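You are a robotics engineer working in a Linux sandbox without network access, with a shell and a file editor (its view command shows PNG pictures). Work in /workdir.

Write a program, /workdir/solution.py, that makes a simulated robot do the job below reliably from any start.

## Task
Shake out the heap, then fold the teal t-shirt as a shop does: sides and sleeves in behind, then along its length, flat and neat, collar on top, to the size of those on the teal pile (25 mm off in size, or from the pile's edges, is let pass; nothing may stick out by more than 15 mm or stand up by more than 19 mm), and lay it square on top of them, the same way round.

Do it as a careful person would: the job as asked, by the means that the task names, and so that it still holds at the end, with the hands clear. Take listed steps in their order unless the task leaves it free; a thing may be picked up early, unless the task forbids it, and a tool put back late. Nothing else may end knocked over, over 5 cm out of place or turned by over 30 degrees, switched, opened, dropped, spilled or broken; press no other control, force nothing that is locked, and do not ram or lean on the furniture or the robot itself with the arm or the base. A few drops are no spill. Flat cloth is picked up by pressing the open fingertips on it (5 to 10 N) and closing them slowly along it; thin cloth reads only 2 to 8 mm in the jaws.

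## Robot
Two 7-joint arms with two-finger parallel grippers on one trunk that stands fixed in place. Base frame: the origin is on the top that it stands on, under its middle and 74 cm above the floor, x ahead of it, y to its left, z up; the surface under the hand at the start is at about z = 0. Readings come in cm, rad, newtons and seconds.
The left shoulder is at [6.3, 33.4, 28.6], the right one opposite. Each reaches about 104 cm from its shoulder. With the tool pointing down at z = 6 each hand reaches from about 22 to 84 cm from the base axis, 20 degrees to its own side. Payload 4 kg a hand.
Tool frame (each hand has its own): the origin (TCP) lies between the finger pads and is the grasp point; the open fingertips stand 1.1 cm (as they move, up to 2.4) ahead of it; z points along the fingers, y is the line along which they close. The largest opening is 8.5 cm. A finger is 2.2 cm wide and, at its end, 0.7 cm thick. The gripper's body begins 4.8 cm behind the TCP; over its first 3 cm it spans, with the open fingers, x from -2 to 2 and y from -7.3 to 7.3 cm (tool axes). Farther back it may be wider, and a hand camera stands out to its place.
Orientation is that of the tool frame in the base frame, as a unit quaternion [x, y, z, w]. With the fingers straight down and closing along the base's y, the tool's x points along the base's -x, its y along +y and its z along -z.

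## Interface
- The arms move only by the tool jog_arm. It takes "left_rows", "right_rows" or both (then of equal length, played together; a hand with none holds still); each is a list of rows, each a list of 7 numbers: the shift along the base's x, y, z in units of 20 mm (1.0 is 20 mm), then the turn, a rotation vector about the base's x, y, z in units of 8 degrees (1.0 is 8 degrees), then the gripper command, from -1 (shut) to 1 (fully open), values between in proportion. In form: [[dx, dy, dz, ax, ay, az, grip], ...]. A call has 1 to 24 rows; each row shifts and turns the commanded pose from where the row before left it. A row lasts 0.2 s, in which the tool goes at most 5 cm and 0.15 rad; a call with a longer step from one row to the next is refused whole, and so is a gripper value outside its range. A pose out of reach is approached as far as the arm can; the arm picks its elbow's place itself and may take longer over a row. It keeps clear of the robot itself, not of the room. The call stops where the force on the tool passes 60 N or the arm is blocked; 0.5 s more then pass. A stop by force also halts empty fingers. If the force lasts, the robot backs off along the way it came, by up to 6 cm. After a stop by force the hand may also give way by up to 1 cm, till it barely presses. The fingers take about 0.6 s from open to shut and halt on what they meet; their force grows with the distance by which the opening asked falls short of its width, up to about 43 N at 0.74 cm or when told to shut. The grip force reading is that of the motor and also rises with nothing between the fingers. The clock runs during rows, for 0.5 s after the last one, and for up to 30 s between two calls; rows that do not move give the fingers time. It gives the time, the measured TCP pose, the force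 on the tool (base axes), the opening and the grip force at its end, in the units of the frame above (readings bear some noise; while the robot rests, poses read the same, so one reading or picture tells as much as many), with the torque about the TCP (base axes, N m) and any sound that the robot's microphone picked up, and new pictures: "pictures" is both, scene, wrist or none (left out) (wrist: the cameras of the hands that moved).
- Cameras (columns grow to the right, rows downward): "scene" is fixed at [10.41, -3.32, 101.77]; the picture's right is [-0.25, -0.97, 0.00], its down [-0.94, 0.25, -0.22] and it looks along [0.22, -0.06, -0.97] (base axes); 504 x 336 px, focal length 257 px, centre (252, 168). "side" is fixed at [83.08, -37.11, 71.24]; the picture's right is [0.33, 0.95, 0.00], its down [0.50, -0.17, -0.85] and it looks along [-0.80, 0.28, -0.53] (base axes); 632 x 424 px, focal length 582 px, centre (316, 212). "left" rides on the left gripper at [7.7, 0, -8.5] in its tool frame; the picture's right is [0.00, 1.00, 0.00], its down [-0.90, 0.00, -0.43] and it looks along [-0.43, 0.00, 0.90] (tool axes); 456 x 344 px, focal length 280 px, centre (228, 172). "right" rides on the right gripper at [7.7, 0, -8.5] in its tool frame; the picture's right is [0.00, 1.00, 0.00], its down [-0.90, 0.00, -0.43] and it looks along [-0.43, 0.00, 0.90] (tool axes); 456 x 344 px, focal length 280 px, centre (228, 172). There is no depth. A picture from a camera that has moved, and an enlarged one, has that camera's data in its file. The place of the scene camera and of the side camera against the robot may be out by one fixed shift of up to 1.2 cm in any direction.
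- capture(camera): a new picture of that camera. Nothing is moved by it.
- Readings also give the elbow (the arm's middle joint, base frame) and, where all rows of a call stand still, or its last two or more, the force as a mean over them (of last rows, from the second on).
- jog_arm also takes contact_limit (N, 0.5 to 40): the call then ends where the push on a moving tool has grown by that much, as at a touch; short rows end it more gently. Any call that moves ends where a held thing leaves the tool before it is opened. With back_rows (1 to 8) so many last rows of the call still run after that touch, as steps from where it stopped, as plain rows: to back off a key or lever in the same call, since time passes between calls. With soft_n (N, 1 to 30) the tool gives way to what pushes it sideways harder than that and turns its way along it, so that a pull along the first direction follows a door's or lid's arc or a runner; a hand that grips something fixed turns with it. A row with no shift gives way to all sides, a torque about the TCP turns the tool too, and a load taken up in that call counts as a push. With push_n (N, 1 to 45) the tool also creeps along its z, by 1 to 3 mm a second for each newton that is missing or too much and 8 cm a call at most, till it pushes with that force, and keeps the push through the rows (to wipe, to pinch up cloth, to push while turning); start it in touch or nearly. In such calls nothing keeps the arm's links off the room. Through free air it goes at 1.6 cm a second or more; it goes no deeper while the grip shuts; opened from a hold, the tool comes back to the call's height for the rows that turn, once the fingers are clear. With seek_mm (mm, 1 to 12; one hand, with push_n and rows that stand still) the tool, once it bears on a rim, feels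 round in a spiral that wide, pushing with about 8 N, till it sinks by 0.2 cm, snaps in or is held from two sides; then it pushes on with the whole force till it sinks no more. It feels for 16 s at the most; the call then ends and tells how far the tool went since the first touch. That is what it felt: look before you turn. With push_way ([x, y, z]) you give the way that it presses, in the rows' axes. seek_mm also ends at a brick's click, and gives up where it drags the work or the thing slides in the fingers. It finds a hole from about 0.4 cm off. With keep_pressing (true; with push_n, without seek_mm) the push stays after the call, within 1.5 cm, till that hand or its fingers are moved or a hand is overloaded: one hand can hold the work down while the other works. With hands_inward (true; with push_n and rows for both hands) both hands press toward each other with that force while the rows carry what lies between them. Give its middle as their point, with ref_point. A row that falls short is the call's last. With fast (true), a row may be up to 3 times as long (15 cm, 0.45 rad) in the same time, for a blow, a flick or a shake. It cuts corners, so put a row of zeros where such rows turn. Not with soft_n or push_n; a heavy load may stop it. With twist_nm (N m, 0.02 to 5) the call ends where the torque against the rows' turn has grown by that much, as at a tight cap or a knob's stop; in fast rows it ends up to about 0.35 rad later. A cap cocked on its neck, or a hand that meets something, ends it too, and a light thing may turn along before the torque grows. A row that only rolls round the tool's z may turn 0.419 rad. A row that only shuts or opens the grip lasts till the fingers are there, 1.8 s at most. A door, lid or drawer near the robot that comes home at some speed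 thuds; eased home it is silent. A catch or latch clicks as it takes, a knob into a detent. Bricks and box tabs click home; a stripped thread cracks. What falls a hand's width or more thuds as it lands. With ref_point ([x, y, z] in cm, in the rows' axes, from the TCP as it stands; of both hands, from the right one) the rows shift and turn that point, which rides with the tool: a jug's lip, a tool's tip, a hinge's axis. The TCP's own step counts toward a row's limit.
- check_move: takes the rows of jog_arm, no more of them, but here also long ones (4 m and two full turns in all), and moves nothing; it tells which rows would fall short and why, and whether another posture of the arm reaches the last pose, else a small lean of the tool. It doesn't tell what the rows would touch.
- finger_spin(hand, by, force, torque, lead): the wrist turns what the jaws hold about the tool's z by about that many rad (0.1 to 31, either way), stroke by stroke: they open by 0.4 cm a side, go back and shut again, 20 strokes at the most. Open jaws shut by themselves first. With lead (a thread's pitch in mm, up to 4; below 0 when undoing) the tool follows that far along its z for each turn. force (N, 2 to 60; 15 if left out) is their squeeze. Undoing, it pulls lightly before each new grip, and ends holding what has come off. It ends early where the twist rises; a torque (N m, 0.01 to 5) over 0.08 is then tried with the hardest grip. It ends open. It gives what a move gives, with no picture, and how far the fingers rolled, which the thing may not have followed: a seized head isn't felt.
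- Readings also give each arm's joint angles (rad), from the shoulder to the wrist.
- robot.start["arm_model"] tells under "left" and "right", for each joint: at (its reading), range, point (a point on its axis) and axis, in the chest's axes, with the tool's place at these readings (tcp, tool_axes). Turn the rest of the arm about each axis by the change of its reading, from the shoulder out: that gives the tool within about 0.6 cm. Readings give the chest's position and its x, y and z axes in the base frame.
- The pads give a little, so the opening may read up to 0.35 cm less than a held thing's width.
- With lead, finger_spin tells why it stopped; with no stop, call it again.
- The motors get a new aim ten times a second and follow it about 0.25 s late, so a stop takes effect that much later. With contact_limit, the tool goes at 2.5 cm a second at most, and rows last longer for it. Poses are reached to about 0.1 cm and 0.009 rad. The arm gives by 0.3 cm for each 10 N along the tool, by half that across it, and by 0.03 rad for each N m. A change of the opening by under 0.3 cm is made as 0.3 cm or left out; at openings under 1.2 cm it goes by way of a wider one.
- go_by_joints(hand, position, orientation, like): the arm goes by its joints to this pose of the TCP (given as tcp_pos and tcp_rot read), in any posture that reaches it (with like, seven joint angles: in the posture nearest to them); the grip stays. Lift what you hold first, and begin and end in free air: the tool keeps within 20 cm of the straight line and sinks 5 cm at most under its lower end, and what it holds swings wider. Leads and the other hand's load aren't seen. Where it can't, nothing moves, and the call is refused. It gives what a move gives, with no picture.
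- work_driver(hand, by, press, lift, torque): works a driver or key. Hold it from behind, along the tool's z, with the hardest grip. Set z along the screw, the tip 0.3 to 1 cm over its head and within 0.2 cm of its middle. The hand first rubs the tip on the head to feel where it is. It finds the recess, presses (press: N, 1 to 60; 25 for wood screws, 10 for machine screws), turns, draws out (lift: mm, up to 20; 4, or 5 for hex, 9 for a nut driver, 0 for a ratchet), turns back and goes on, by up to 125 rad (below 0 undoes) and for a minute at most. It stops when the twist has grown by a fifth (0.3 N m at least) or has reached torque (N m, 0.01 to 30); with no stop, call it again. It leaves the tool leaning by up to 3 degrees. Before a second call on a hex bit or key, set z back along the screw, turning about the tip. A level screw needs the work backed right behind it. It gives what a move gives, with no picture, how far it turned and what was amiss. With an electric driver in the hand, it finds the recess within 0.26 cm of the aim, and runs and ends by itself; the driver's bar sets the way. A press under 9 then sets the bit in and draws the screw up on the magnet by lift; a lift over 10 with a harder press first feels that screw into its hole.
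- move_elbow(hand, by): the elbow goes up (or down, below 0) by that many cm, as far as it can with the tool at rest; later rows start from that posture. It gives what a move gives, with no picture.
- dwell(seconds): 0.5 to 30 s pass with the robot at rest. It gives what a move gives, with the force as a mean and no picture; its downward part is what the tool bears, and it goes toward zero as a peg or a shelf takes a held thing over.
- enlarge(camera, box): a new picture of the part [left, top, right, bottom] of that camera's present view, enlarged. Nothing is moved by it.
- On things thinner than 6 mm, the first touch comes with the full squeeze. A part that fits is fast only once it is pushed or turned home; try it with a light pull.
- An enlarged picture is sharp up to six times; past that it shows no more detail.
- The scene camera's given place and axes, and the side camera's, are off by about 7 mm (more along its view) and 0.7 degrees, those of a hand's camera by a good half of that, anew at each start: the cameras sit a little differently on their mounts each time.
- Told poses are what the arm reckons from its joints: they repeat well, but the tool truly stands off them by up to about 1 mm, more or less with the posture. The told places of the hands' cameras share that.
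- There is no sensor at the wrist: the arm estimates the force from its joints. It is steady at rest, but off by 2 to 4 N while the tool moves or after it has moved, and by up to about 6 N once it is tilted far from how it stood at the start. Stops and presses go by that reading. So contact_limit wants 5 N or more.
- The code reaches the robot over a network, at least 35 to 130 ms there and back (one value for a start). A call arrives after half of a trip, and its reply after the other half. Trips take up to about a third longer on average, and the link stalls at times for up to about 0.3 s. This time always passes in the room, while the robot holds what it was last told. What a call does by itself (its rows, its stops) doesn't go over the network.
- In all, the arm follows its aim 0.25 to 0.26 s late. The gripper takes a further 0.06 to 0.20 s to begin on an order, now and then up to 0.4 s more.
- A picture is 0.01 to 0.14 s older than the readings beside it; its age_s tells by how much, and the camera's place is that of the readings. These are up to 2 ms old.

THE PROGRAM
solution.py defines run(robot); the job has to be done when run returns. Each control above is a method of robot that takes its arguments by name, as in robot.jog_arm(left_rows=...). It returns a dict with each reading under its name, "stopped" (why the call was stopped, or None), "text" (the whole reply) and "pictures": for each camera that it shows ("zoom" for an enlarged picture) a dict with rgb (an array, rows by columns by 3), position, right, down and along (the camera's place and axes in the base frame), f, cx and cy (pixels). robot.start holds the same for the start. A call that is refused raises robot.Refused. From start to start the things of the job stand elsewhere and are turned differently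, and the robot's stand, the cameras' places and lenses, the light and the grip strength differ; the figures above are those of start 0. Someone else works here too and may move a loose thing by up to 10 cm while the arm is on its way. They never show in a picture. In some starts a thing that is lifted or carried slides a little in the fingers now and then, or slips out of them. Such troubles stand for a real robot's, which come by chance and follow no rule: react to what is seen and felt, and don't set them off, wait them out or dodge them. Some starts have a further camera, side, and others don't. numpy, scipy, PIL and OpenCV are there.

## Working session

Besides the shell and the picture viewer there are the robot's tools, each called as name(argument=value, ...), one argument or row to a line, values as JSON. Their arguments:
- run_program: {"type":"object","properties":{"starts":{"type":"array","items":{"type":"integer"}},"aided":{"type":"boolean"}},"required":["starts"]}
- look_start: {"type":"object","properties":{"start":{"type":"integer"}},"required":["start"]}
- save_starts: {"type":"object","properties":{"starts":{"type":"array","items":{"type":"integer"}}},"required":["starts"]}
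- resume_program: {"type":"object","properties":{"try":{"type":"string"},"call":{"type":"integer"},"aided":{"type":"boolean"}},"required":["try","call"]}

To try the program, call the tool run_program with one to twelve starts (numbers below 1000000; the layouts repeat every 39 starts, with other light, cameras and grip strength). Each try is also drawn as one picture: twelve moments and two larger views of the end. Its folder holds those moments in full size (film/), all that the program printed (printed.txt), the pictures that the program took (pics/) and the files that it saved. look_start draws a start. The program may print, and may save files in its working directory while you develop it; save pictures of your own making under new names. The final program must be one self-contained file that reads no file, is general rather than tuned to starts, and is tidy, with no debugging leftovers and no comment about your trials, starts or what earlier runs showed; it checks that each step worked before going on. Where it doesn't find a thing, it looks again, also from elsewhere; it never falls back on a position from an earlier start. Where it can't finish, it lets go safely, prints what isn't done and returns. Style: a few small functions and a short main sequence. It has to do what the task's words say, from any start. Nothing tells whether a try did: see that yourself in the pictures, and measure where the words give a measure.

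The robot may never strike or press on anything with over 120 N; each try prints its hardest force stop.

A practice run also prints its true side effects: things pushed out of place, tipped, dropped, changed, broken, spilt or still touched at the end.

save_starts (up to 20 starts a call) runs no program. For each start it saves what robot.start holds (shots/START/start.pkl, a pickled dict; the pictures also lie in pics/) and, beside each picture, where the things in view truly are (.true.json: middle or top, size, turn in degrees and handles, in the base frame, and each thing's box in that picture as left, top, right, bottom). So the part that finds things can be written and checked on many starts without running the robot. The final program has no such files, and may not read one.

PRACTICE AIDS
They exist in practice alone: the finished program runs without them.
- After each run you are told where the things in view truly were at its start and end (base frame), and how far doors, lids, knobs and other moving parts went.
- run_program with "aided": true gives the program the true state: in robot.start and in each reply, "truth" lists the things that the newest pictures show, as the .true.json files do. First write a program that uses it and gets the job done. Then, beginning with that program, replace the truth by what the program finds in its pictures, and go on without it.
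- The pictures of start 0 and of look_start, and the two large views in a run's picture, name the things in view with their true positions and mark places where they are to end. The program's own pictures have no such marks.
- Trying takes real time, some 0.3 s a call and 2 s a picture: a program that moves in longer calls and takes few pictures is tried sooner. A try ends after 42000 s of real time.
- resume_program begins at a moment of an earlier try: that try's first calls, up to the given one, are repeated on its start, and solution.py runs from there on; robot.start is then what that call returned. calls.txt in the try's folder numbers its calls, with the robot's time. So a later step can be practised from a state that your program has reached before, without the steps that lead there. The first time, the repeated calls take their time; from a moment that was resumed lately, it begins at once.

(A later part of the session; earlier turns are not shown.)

```bash
cd /workdir; ls; wc -l src/*.py solution.py; cat src/dev.py
```

```text
model
old
pics
runs
shots
solution.py
src
start0
tools
view
   205 src/arms.py
   128 src/base.py
   324 src/core.py
    56 src/dev.py
    11 src/e1.py
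    20 src/e2.py
    64 src/e3.py
   204 src/e4.py
     4 src/ident.py
   447 src/main.py
     5 src/plan.py
    24 src/plan_kin.py
     1 src/st.py
  1032 solution.py
  2525 total


# ================================================================ development only
import sys, time
def L(*a):
    with open("log.txt", "a") as f: print(*a, file=f)
def fmt(x):
    if isinstance(x, SimpleNamespace): return "{" + " ".join(f"{k}={fmt(v)}" for k, v in vars(x).items()) + "}"
    try: return str(np.round(np.asarray(x, float), 2 if np.ndim(x) == 0 else 1).tolist())
    except Exception: return str(x)
def note(tag, **k):
    L("##", tag, " ".join(f"{a}={fmt(b)}" for a, b in k.items()))
    if tag == "peek":
        for c in k["cams"]: SPY.capture(camera=c)
    if tag == "pile":
        if not hasattr(V, "layout"):
            V.layout = min(PLAN, key=lambda i: np.hypot(*(k["pile"].middle[:2] - PLAN[i][0]))); vars(V).update(PLAN[V.layout][1]); L("## variant", vars(V))
        L("## true", [(t["centre"], t["yaw"]) for t in SPY.piles or []])
    if tag == "TROUBLE":
        print("trouble:", k["amiss"], SPY.last["t"])
        for c in ("scene", "side"):
            with suppress(SPY.Refused): SPY.capture(camera=c)
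        if SPY.last["t"] > 520: raise SystemExit
class Spy:
    def __init__(s, robot):
        s.r = robot; s.start = robot.start; s.Refused = robot.Refused; s.n = 0; s.t0 = time.time(); s.truth = None; s.piles = None; s.last = robot.start
    def __getattr__(s, name):
        def call(**k):
            fr, st = sys._getframe(1), []
            while fr and fr.f_code.co_name not in ("run", "do_job"):
                st.append(fr.f_code.co_name); fr = fr.f_back
            st = [x for x in st[::-1] if x not in ("jog", "picture", "search", "shake_out", "fold_first_side", "<listcomp>")]
            r = getattr(s.r, name)(**k); s.n += 1
            T = r.get("truth") or []
            for t in T:
                if t["name"] == "teal t-shirt": s.truth = t
            P = [t for t in T if t["name"].startswith("folded")]
            if P: s.piles = P
            if name in ("capture", "enlarge"):
                tag = "-".join(st[:2]) + "_" + k["camera"]
                t = s.truth
                L(f"{s.n} PIC {tag}", *([t["own_corners"], "neck", t["neck"], "open", t["lies_open"], "top", t["top_z"], "box", t["corners"]] if t else []))
            else:
                s.last = r
                L(f"{s.n} {'/'.join(st)} t={r['t']} real={time.time()-s.t0:.0f}", *[f"| {r[h+'_tcp_pos']} F{r[h+'_force']} w{r[h+'_width']}/{r[h+'_grasp_force']} q{np.round(r[h+'_joint angles'][:3], 1).tolist()}" for h in HANDS], "STOP " + r["stopped"] if r.get("stopped") else "")
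            return r
        return call
def run(robot):
    global SPY
    SPY = Spy(robot)
    with suppress(SystemExit):
        do_job(SPY)
V = SimpleNamespace(press="p", inset=1.1, push=6, lead=10.5)
PLAN = {0: ((37, 24), dict(press="p")), 2: ((46, 40), dict(press="sp")), 6: ((52, 40), dict(press="s")), 7: ((44, 30), dict(press="p", inset=1.8, push=4)),
        8: ((50, 37), dict(press="sp", push=4)), 9: ((45, 25), dict(press="s", inset=1.8, push=8)), 13: ((50, 22), dict(press="p", push=8)), 16: ((52, 30), dict(press="sp", inset=1.8, lead=8)),
        22: ((40, 20), dict(press="s", lead=8)), 19: ((41, 40), dict(press="p", inset=0.5, lead=8)), 30: ((48, 30), dict(press="sp", inset=0.5)), 25: ((43, 35), dict(press="s", inset=0.5, push=4))}
```

```bash
cd /workdir; cat src/main.py
```

```text
# ---------------------------------------------------------------- looking round

def survey(arms, pile):
    pics = [arms.look("left", at_height(pile.middle, 50) + [dx, 0, 0], pile.middle + [dx / 3 - 6, 0, 0]) for dx in (-4, 8)]
    arms.go("left", [54, pile.middle[1], 27], 0)
    return Relief(pics, pile)


def measure_pile(arms, pile):
    """Note where the pile stands now, with its size and its print; gives the picture taken of it."""
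    pic = arms.look("left", at_height(pile.middle, 58) + [2, 0, 0], pile.middle - [6, 0, 0])
    vars(pile).update(vars(box_round(Plan(pic, pile.top - 0.7).keep_pile())))
    pile.hem_y = pile.middle[1] - 23 - np.clip(pile.middle[1] - 37, 0, 2)
    pile.print = survey(arms, pile).print_pose()
    note("pile", pile=pile)
    return pic


def find_pile(arms):
    """The pile; top is its height by touch, far the table's far end and hem_y a free line beside it."""
    arms.go("right", [45, -50, 45], 0)
    arms.go("left", [44, 12, 48], -20)
    pile = arms.search("left", ([38, 26, 70], [46, 8, 70], [34, 44, 70], [50, 26, 70]), lambda pic: box_round(Plan(pic, 3.0).keep_pile()))
    pile.top = arms.feel_height("left", pile.middle)
    pile.far = table_end(Plan(measure_pile(arms, pile), 0.0), pile.middle[1] - 32.5)
    note("far", far=pile.far)
    return pile


def see_shirt(pic, pile, z=0.5):
    plan, pile_seen = Plan(pic, z), SimpleNamespace(**vars(pile))
    pile_seen.middle = pile.middle + (pile.middle - at_height(plan.eye)) * 0.5 * pile.top / (plan.eye[2] - pile.top)
    return plan.keep(~plan.inside(pile_seen, 1.5))


def overview(arms, pile):
    y = pile.hem_y - 33
    arms.move({"left": ([42, pile.middle[1] + 6, 38], -50, 1), "right": ([44, min(y, -25), 38], 0, -1)})
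    plan = arms.search("right", ([39, y, 73], [48, y - 20, 66], [32, y + 12, 66]), lambda pic: see_shirt(pic, pile))
    arms.go("right", [46, -40, 36], -20)
    return plan


def find_tip(arms, pile, middle, leftward):
    """A place just inside the end of cloth that sticks out farthest, by preference leftward, and the way that it points."""
    eye = np.array([max(middle[0], 34), middle[1], 55])
    plan = see_shirt(arms.look("right", eye, at_height(middle) - [3, 0, 0], at_height(eye) - [6, -33, 0]), pile, 1.0)
    middle, rim = plan.xyz[plan.cloth].mean(0), plan.rim()
    reach = np.linalg.norm(rim - middle + [0, leftward, 0], axis=1) * (rim[:, 0] < pile.far - 1)
    tip = rim[np.linalg.norm(rim - rim[reach.argmax()], axis=1) < 1.5].mean(0)
    out = unit(tip - middle)
    return tip - 2.8 * out, bearing(out)


def find_collar(plan, shoulders=((3.5, -13), (3.5, 13)), near=None):
    """The middle of the collar's points, the way to the hem and the way to the far side."""
    origin, heading, score = plan.fit([shoulders[0], *COLLAR, shoulders[1]], range(63, 115, 3), near)
    note("collar", neck=origin + 2.2 * way(heading), heading=heading, score=score, yellow=area(plan.yellow))
    require(score > 0.55, "the collar does not lie open")
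    return origin, way(heading), way(heading - 90)


# ---------------------------------------------------------------- shaking out

def level_hand(heading):
    return tool(way(heading), -UP)


def facing(hand, p, heading):
    """Of heading and its opposite, the one that puts the camera on the side away from the arm's base."""
    outward = bearing(np.subtract(p, [6, 33 * SIDE[hand], 0]))
    return outward + (heading - outward + 90) % 180 - 90


def take_tip(arms, pile, leftward):
    """Take the shirt on the table by a tip with the right hand."""
    plan = overview(arms, pile)
    p, heading = find_tip(arms, pile, plan.xyz[plan.cloth].mean(0), leftward)
    arms.take({"right": (p, facing("right", p, heading))}, inward=-1.5 * way(heading))


def catch_lowest(arms, holder, catcher):
    """Lift the shirt high with one hand, shake it and take its lowest tip with the other; gives the hanging length."""
    side = SIDE[catcher]
    arms.move({holder: (at_height(arms.pos(holder), 22),)}, *[{holder: ([x, -8 * side, z], 30 * side)} for x, z in ((44, 60), (45, 99))])
    arms.shake([holder])
    arms.go(catcher, [58, 40 * side, 27], level_hand(-100 * side))
    top, ahead = arms.pos(holder), way(-88 * side)
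    for _ in range(3):
        arms.move({catcher: ([59, 16 * side, 27], level_hand(-115 * side), 1)})
        first = lowest_ray(arms.picture(catcher), top)
        require(np.linalg.norm(top - sum(first)) > 40, "the shirt does not hang out")
        arms.move({catcher: (sum(first) - 17 * ahead + 1.8 * UP, level_hand(-88 * side))})
        tip = meeting_point([first, lowest_ray(arms.picture(catcher), top)])
        note("tip", first=sum(first), tip=tip, length=np.linalg.norm(top - tip))
        if np.linalg.norm(tip - sum(first)) < 14:
            arms.move({catcher: (tip - 9 * ahead + 2 * UP,)}, {catcher: (tip - 0.5 * ahead + 2 * UP,)}, step=3)
            arms.set_grip([catcher], -1)
            arms.squeeze([catcher])
            if arms.width(catcher) > EMPTY:
                arms.laden.add(catcher)
                return np.linalg.norm(top - tip)
            arms.move({catcher: (tip - 15 * ahead, level_hand(-88 * side), 1)})
    raise Trouble("the lowest tip was not caught")


def lay_diagonal(arms, pile, holder, catcher):
    """Shake the shirt by the held place and the one farthest from it, lay it down toward the robot and free the right hand."""
    length, side = catch_lowest(arms, holder, catcher), SIDE[catcher]
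    x0, left = min(55, pile.far - 10), pile.hem_y - 1
    x1, right = max(22, x0 - 30), left - min(68, length - 7)
    y = {"left": left, "right": right}

    def both(x, z):
        return {"left": ([x, left, z], 70), "right": ([x, right, z], 0)}

    arms.move({holder: ([44, (y[holder] - 8 * side) / 2, 80], 10),
               catcher: ([46, max(y[catcher], -35), 42], tool([0.4, -0.8 * side, -1], way(80 * side)))}, both(x0, 54))
    arms.shake(HANDS)
    arms.move(both(x0 - 1, 44), both(x1, 13))
    arms.set_grip(["right"], 0.2)
    arms.move({"right": ([x1 + 6, right + 4, 30], -10, 1)})
    require(length > 57, "the shirt was not held across its diagonal")
    return see_shirt(arms.look("right", [x0 - 3, right + 26, 54], [x0 - 9, right + 26, 0]), pile)


def bare_shoulder(arms, pile):
    """Lay the shirt down by its diagonal till a sleeve lies open on the side of the hem's corner that the left hand holds.

    Gives a place on that sleeve's shoulder and the heading to the hem.
    """
    for holder, catcher in (("right", "left"), ("left", "right")):
        plan = lay_diagonal(arms, pile, holder, catcher)
        origin, heading, score = plan.fit(SLEEVE, range(90, 181, 3))
        off = origin + LENGTH * way(heading) + HALF_HEM * way(heading - 90) - at_height(arms.pos("left"))
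        note("diagonal", neck=origin + 2.2 * way(heading), heading=heading, score=score, yellow=area(plan.yellow), off=off)
        if score > 0.58 and heading > 127 and np.linalg.norm(off - [-13, 4, 0]) < 11:
            return origin + 8.8 * way(heading) + 21 * way(heading - 90), heading
    raise Trouble("no sleeve lies open")


def along_y(left, right, camera=-90, rise=0.0):
    """Legs for two hands that hold a line of the shirt across the robot."""
    return lambda x, z, back=0.0: {"left": ([x, left, z + rise], camera), "right": ([x - back, right, z], -90)}


def take_shoulder(arms, pile):
    """With the hem's corner in the left hand, take the shoulder on the same side and lift both."""
    (p, heading), left = bare_shoulder(arms, pile), pile.hem_y - 1
    arms.take({"right": (p, heading - 180)})
    arms.move({"right": (p + [-3, -6, 18], heading - 190), "left": ([33, left, 26], 70)}, along_y(left, left - 54, 70, 1.5)(44, 59))
    return along_y(left, arms.stretch(), 70, 1.5)


def draw_over_edge(arms, pile, both):
    """Shake the shirt by the held line and draw it over the table's far edge, so that it lies flat with that line near the robot."""
    x = np.clip(max(pile.far - 52, pile.hem_y + 2), 15, 22)
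    arms.move(both(46, 58))
    arms.shake(HANDS)
    back = np.clip(min(x + 52 - pile.far, (-51 - arms.pos("right")[1]) / 2), 0, 3.5)
    arms.move(both(pile.far + 8, 54), both(pile.far + 9, 27), both(pile.far - 11, 20), both(x + 3, 7, back), both(x, 3.5, back))
    arms.release(HANDS)
    return overview(arms, pile)


def take_far_line(arms, pile, plan, half, taper=0.0):
    """Pinch the flat shirt at the shoulder, half from its middle, and at the hem, nearer to it by taper, and lift that line."""
    origin, u, far = find_collar(plan, ((4.3, -15), (3.5, 13)))
    side = plan.edge(plan.edge(origin + 30 * u + 5 * far, u) - 8 * u, far)
    half = min(half, pile.far - 4 - max(origin[0], side[0] - HALF_HEM))
    on_line = side - (HALF_HEM + 0.3 - half + 0.9 * taper) * far
    shoulder = origin + (0.42 * half) * u + half * far
    u = unit(on_line - shoulder)
    hem = plan.edge(on_line - 8 * u, u) - 2.5 * u
    note("line", side=side, shoulder=shoulder, hem=hem, length=np.linalg.norm(hem - shoulder), area=area(plan.cloth))
    require(50 < np.linalg.norm(hem - shoulder) < 63, "the shirt does not lie flat")
    arms.take({"left": (hem, bearing(-u)), "right": (shoulder, bearing(-u))}, {"left": 0.265 if half < 18 else 0.21}, -1.5 * u)
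    length, left = (arms.pos("left") - arms.pos("right")) @ u, pile.hem_y - 2.5
    slack = along_y(left, left - length + 1)
    arms.move(slack((shoulder[0] + hem[0]) / 2 - 6, 20), slack(48, 57))
    return along_y(left, left - length - 2)


def shake_out(arms, pile):
    """Make the shirt that the right hand holds lie flat, front up, with its collar to the right."""
    plan = draw_over_edge(arms, pile, take_shoulder(arms, pile))
    note("flat", area=area(plan.cloth), yellow=area(plan.yellow))
    if area(plan.yellow) < 12:
        plan = draw_over_edge(arms, pile, take_far_line(arms, pile, plan, 20.2))
    require(area(plan.yellow) >= 12, "the shirt does not lie front up")
    return plan


# ---------------------------------------------------------------- folding

def fold_first_side(arms, pile, plan):
    """Lift the shirt by its first crease and lay it on its front, which leaves that side and its sleeve folded in."""
    return draw_over_edge(arms, pile, take_far_line(arms, pile, plan, pile.width / 2 - 0.7, 1.4))


def sleeve_end(plan, pile, origin, u, far):
    """The edge of the far sleeve beside its tip, or as far out as a finger can stand on the table."""
    cloth = plan.xyz[plan.cloth]
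    cloth = cloth[(cloth[:, 0] < pile.far - 2.7) & ((cloth - origin) @ u < 34)]
    along, out = (cloth - origin) @ u, (cloth - origin) @ far
    tip = along[out > out.max() - 1.5]
    return origin + min(tip.min() + 2.5, tip.mean()) * u + (out.max() - 0.4) * far


def fold_second_side(arms, pile, plan):
    """Fold the far side and its sleeve in, a little more at the hem, which is to lie hidden."""
    origin, u, far = find_collar(plan, ((4.3, -15), (3.0, 12)))
    near = [plan.edge(origin + d * u, -far) for d in (9, 59)]
    corner = plan.edge(plan.edge(origin + 40 * u + 14 * far, u) - 2.6 * u, far)
    edges = {"right": sleeve_end(plan, pile, origin, u, far), "left": corner}
    note("half", near=[(n - origin) @ far for n in near], edges=[[(p - origin) @ u, (p - origin) @ far] for p in edges.values()])
    require(abs((origin - near[0]) @ far - pile.width / 2 + 1) < 3.5 and abs((corner - near[1]) @ far - HALF_HEM - pile.width / 2) < 6,
            "the first side is not folded in")
    heading = bearing(near[1] - near[0]) - 90
    far = way(heading)
    tips = arms.scoop(edges, heading + 180, opening=4.6, bite=3.3, least=0.13)
    beyond = {hand: (p - near[0]) @ far - pile.width + 1.6 + 2.0 * ((p - origin) @ u - 6) / 59 for hand, p in tips.items()}

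    def both(share, shift=STILL):
        leg = {}
        for hand, p in tips.items():
            r = beyond[hand] - 0.8 * share
            z = 0.8 + 1.5 * share + 0.8 * max(r, 4) * np.sin(np.pi * share)
            leg[hand] = (p + (r * np.cos(np.pi * share) - beyond[hand]) * far + z * UP + shift, pitched(heading, heading - 90, 33 * share - 8))
        return by_tips(leg, ROLL)

    arms.move(*[both(k / 6) for k in range(1, 7)], step=3.5)
    arms.lay_edge(lambda shift: both(1, shift), STILL, -5 * far, 4.0)
    plan = overview(arms, pile)
    strip = box_round(plan)
    note("strip", box=strip, sides=[[((plan.xyz[plan.cloth] - near[0]) @ far)[abs((plan.xyz[plan.cloth] - origin) @ u - d) < 1].min(initial=99), ((plan.xyz[plan.cloth] - near[0]) @ far)[abs((plan.xyz[plan.cloth] - origin) @ u - d) < 1].max(initial=-99)] for d in (8, 20, 34, 48, 62)])
    require(abs(strip.width + 2 - pile.width) < 5 and abs(strip.length - LENGTH) < 5, "the second side is not folded in")
    return plan


def take_corners(arms, plan, middle, u, far_hand, side_in, **scoop):
    """Take the end that lies from middle along u, side_in from its corners; gives the middle between the hands and the way from right to left."""
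    end, edges = plan.edge(middle, u), {}
    for hand in HANDS:
        out = way(bearing(u) - 90) * (1 if hand == far_hand else -1)
        side = plan.edge(end - 4.5 * u + 6 * out, out)
        edges[hand] = plan.edge(side - 2.5 * out - 3 * u, u) + (2.5 - side_in) * out
    spare = max(0, 19 - np.linalg.norm(np.subtract(*edges.values()))) / 2 * unit(np.subtract(*edges.values()))
    note("corners", edges=list(edges.values()))
    tips = list(arms.scoop({hand: p + SIDE[hand] * spare for hand, p in edges.items()}, bearing(-u), **scoop).values())
    return np.mean(tips, 0), np.subtract(*tips)


def fold_length(arms, pile, plan):
    """Take the strip's hem, draw the strip along the table and lay the hem on the shoulders; gives where it then lies."""
    origin, u, far = find_collar(plan)
    high, low = (np.mean([plan.edge(origin + d * u + 6 * far * (s > 0), s * far) for s in (1, -1)], 0) for d in (8, 62))
    if "s" in V.press:
        arms.pat([{hand: (plan.edge(origin + (d + SIDE[hand] * -step) * u + 6 * far, far) - V.inset * far - 0.7 * UP, 0) for hand, d in (("left", 62), ("right", 10))}
                  for step in (0, 2.7, 5.4)], 8.0)
        arms.move({"right": ([46, -40, 30], -20)})
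    hem = see_shirt(arms.look("left", low + [6, 4, 42], low + [-1, 4, 0]), pile)
    middle, across = take_corners(arms, hem, low, unit(low - high), "right", 2.7, opening=4.0, bite=3.2, least=0.14, level=0.6)
    half = np.linalg.norm(across) / 2
    x, y = min(42, pile.far - 17), min(pile.middle[1] - 52, -22)

    def both(p, heading=-90, pitch=0):
        return by_tips({hand: (p - SIDE[hand] * (half + 0.3) * way(heading + 90),
                               pitched(heading, heading + 90, max(pitch, -10) if hand == "left" else pitch)) for hand in HANDS})

    arms.move(both([x, middle[1] + 4, 12.5]), both([x + 1, y + 46, 29.5], pitch=-15))
    arms.move(both([x, y + 35, 27.5], -93), both([x - 1, y + 26, 23.5], -95), both([x - 1, y + 18, 18.5], -95), step=3.5)
    origin = find_collar(see_shirt(arms.picture("right"), pile, 0.2), ((3.0, -12), (3.0, 12)), np.array([x - 3, y - 2, 0]))[0]
    u = unit([x + 2.5, y + 46, 0] - origin)
    last = origin + (2 * pile.length - LENGTH + 3.7) * u + 1.0 * way(bearing(u) + 90) + 2.5 * UP
    arms.move(both(last + 4 * u + 7 * UP, bearing(-u), -8), both(last, bearing(-u), -25), step=3)
    arms.lay_edge(lambda p: both(p, bearing(-u), -25), last, -5 * u, 4.0)
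    return origin + pile.length / 2 * u, u


def check_packet(arms, pile, middle, u):
    """The folded shirt's rectangle on the table, with its heading from the collar to the fold, and its plan."""
    arms.move({"right": ([46, -48, 24], 0, 1), "left": ([38, middle[1], 24], 0, 1)})
    plan = see_shirt(arms.look("left", at_height(middle, 50) + [2, 0, 0], middle - [4, 0, 0]), pile, 1.3)
    box = box_round(plan)
    box.heading = bearing(way(box.heading) * np.sign(way(box.heading) @ u))
    note("packet", box=box)
    require(abs(box.length - pile.length) < 5 and abs(box.width + 1.5 - pile.width) < 5, "the folded shirt is not of the pile's size")
    return box, plan


def press_creases(arms, box, plan):
    """Press both long sides of the folded shirt, so that the flaps stay in when it hangs."""
    u, far = way(box.heading), way(box.heading - 90)
    arms.pat([{hand: (plan.edge(box.middle + d * u, -SIDE[hand] * far) + SIDE[hand] * V.inset * far - 0.4 * UP, box.heading - 90) for hand in HANDS}
              for d in (-8.3, -5.6, -2.9)], 8.0)
    arms.move({"right": ([46, -48, 24], 0, 1)})


# ---------------------------------------------------------------- laying it on the pile

def lay_on_pile(arms, pile, box, plan):
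    """Lift the folded shirt by the corners of its fold, turn its front to the robot and lay it on the pile, collar first."""
    with suppress(Trouble):
        measure_pile(arms, pile)
    u, e, bite, turn = way(box.heading), way(pile.heading), 4.0, box.heading - 180
    collar = box.middle - box.length / 2 * u
    with suppress(Trouble):
        collar = find_collar(plan, ((3.0, -12), (3.0, 12)))[0]
    arms.move({"left": (at_height(box.middle + 17 * u, 24) + [12, 0, 0], 0, 1)})
    middle, across = take_corners(arms, plan, box.middle, u, "left", 3.3, opening=6.0, bite=bite, least=0.44, level=1.1)
    reach = np.linalg.norm(pile.middle - [6, -33, 0])
    half, skew = np.linalg.norm(across) / 2, np.clip(0.9 * (collar - middle) @ unit(across) - 0.12 * (reach - 74.5), -2.5, 2.5)
    hang, lifted, square = pile.top + box.length + 2.5 - bite, middle - 12 * u, pile.heading + 2.2 * skew - 2.4
    start = pile.middle - 17 * e - (0.45 * skew + 0.1) * way(pile.heading + 90)
    last = pile.middle + (box.length / 2 + 1.6 - bite) * e - 0.3 * way(pile.heading + 90) + (pile.top + 2) * UP
    note("skew", skew=(collar - middle) @ unit(across), lean=skew, square=square, half=half, reach=reach)

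    def both(p, heading=square, pitch=-25):
        return by_tips({hand: (p + SIDE[hand] * (half + 0.2) * way(heading + 90), pitched(heading, heading + 90, pitch)) for hand in HANDS},
                       PITCH if p[2] < 20 else None)

    arms.move(both(middle - u + 12 * UP, turn, 0), both(middle - 7 * u + 26 * UP, turn, 0), step=3)
    arms.move(*[both(lifted + (start - lifted) * [share ** 2, share, 0] + (hang + 4.5) * UP, turn + (square - turn) * turned, -25 * share ** 2)
                for share, turned in ((0, 0.25), (0.25, 0.5), (0.5, 0.75), (0.75, 1), (0.95, 1), (1, 1))], step=3.5)
    note("peek", cams=("scene", "left", "right"))
    arms.move(*[both(start + ahead * e + (hang - down) * UP) for ahead, down in ((2, 0), (7.5, 6.5), (15.5, 13.5))],
              both(last - 9 * e + 9.5 * UP), both(last - 3 * e + 3 * UP), both(last), step=2.8)
    note("peek", cams=("scene",))
    arms.lay_edge(lambda p: {hand: (q + 2.2 * (0.42 + rot.apply(UP) @ e) * UP, rot) for hand, (q, rot) in both(p).items()}, last, 5 * e, 4.5)
    arms.move(both(at_height(last - 4 * e, 24)))
    arms.move({"right": ([42, -25, 35], 10, 1), "left": ([42, pile.middle[1] + 4, 35], 0, 1)})


def square_up(arms, pile, shift):
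    """Press on the leading shoulder and draw it leftward by shift, which turns the laid shirt about its fold."""
    side, grip = way(pile.heading + 90), grip_for(6.0)
    p = at_height(pile.middle - 6 * way(pile.heading) + (V.lead * np.sign(shift) - shift) * side, pile.top + 0.8)
    arms.move(*[{"left": (*by_tips({"left": (p + rise * UP, pile.heading - 90)}, ROLL)["left"], grip)} for rise in (13, 6, 0)], step=3.5)
    still, draw = [0] * 6 + [grip], [*shift * side / 12, 0, 0, -np.degrees(shift / 24) / 48, grip]
    arms.jog({"left": [still] * 3 + [draw] * 6 + [still]}, may_stop=True, push_n=V.push, push_way=[0, 0, -1])
    arms.move({"left": (arms.pos("left") + 18 * UP,)})


def pat_lumps(arms, pile, relief, cells):
    """Press these cells down with the left hand's fingertips, which stand along the nearest edge."""
    order = sorted((abs(relief.u[c]) > 11, relief.u[c] + 3 * relief.v[c], c) for c in cells)
    arms.pat([{"left": (at_height(relief.xyz[cell], pile.top + 0.9), pile.heading - (0 if across else 90))} for across, _, cell in order], 4.5)


def tidy(arms, pile):
    """Draw the laid shirt square and pat down what stands up; gives the last look at the pile."""
    relief = survey(arms, pile)
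    for aside, least in ((0.7, 0.5), (0.7, 0.55), (1.0, 0.9), (9, 1.3), (9, 1.3)):
        left, right = (np.where(relief.shirt_on(pile), s * relief.v, 0)[abs(relief.u[:, 0] + 7) < 5.5].max() for s in (1, -1))
        note("aside", left=left, right=right, shift=(right - left) / 2)
        if abs(right - left) / 2 > aside:
            square_up(arms, pile, np.clip((right - left) / 2, -3, 3))
            relief = survey(arms, pile)
        cells = relief.lumps(pile, least)
        note("lumps", lumps=[[relief.u[c], relief.v[c], relief.z[c]] for c in cells], faults=faults(relief, pile))
        if cells:
            pat_lumps(arms, pile, relief, cells)
            relief = survey(arms, pile)
    return relief


def faults(relief, pile):
    """The measures of the laid shirt that are off by more than is let pass."""
    shirt, (shift, _, turn) = relief.shirt_on(pile), relief.print_pose() - pile.print
    rows = abs(relief.u[:, 0] - 1.5) < pile.length / 2 - 5
    left, right = (np.where(shirt, s * relief.v, 0)[rows].max(1) - pile.width / 2 for s in (1, -1))
    end = np.where(shirt, relief.u, 0)[:, abs(relief.v[0]) < pile.width / 2 - 4].max(0) - pile.length / 2
    bulge = max((edge - np.polyval(np.polyfit(range(len(edge)), edge, 1), range(len(edge)))).max() for edge in (left, right, end))
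    measures = {"collar": (shift + 0.7, 2.5), "fold": (end.max() - 0.9, 2.5), "length": (end.max() - shift - 2.2, 2.5),
                "left side": (left.max(), 2.5), "right side": (right.max(), 2.5), "width": ((left + right).max() - 0.3, 2.5),
                "turn": (turn, 6), "outline": (bulge, 1.5), "height": (relief.excess(pile).max(), 1.9)}
    note("measures", **{k.replace(" ", "_"): v[0] for k, v in measures.items()})
    return [f"the {name} is off by {abs(off):.1f}" for name, (off, most) in measures.items() if abs(off) > most]


# ---------------------------------------------------------------- starting over

def put_down(arms, pile):
    """Free both hands. One that holds the shirt lays it on the table, the held place leftmost."""
    holder = min(arms.laden, default=None)
    for hand in HANDS:
        if hand != holder:
            arms.set_grip([hand], 1)
            with suppress(Trouble):
                arms.move({hand: (at_height(arms.pos(hand), max(arms.pos(hand)[2], 24)),)})
            arms.park(hand)
    if holder:
        x = min(46, pile.far - 15)
        places = (at_height(arms.pos(holder), 45), [x, -8, 80], [x, -24, 80], [x, -24, 45], [x - 17, -8, 5])
        with suppress(Trouble):
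            arms.move({holder: (places[0],)}, *[{holder: (p, 0)} for p in places[1:]])
            arms.release([holder])
        arms.laden.clear()
        put_down(arms, pile)


def take_again(arms, pile):
    """Take the shirt anew with the right hand: by the collar's end if it lies on the pile, else by a tip."""
    leftward = 8 if arms.laden else -8
    put_down(arms, pile)
    relief = survey(arms, pile)
    raised = ndimage.binary_erosion(relief.cloth & (relief.z > pile.top + 0.6), iterations=5)
    if area(raised) < 40:
        return take_tip(arms, pile, leftward)
    collar = pile.middle + (1.8 - pile.length / 2) * way(pile.heading) - 7 * way(pile.heading + 90)
    p = min(relief.xyz[raised], key=lambda p: np.linalg.norm(p - collar))
    note("back", p=p, collar=collar)
    p += unit(collar - p) * min(3.5, np.linalg.norm(collar - p))
    arms.park("left")
    arms.go("right", [44, 0, 32], 50)
    arms.take({"right": (p, pile.heading + 70)}, inward=2 * way(pile.heading), level=pile.top + 1.5)


# ---------------------------------------------------------------- the job

def do_job(robot):
    arms, pile = Arms(robot), None
    for _ in range(ROUNDS):
        try:
            if pile:
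                take_again(arms, pile)
            else:
                pile = find_pile(arms)
                take_tip(arms, pile, 0)
            plan = shake_out(arms, pile)
            plan = fold_first_side(arms, pile, plan)
            plan = fold_second_side(arms, pile, plan)
            packet = check_packet(arms, pile, *fold_length(arms, pile, plan))
            if "p" in V.press:
                press_creases(arms, *packet)
            lay_on_pile(arms, pile, *packet)
            amiss = faults(tidy(arms, pile), pile)
            break
        except (Trouble, robot.Refused) as trouble:
            amiss = [str(trouble)]
            note("TROUBLE", amiss=amiss[0])
    with suppress(Trouble, robot.Refused):
        put_down(arms, pile)
    print("Not done: " + "; ".join(amiss) if amiss else "The shirt lies folded on the pile.")
```

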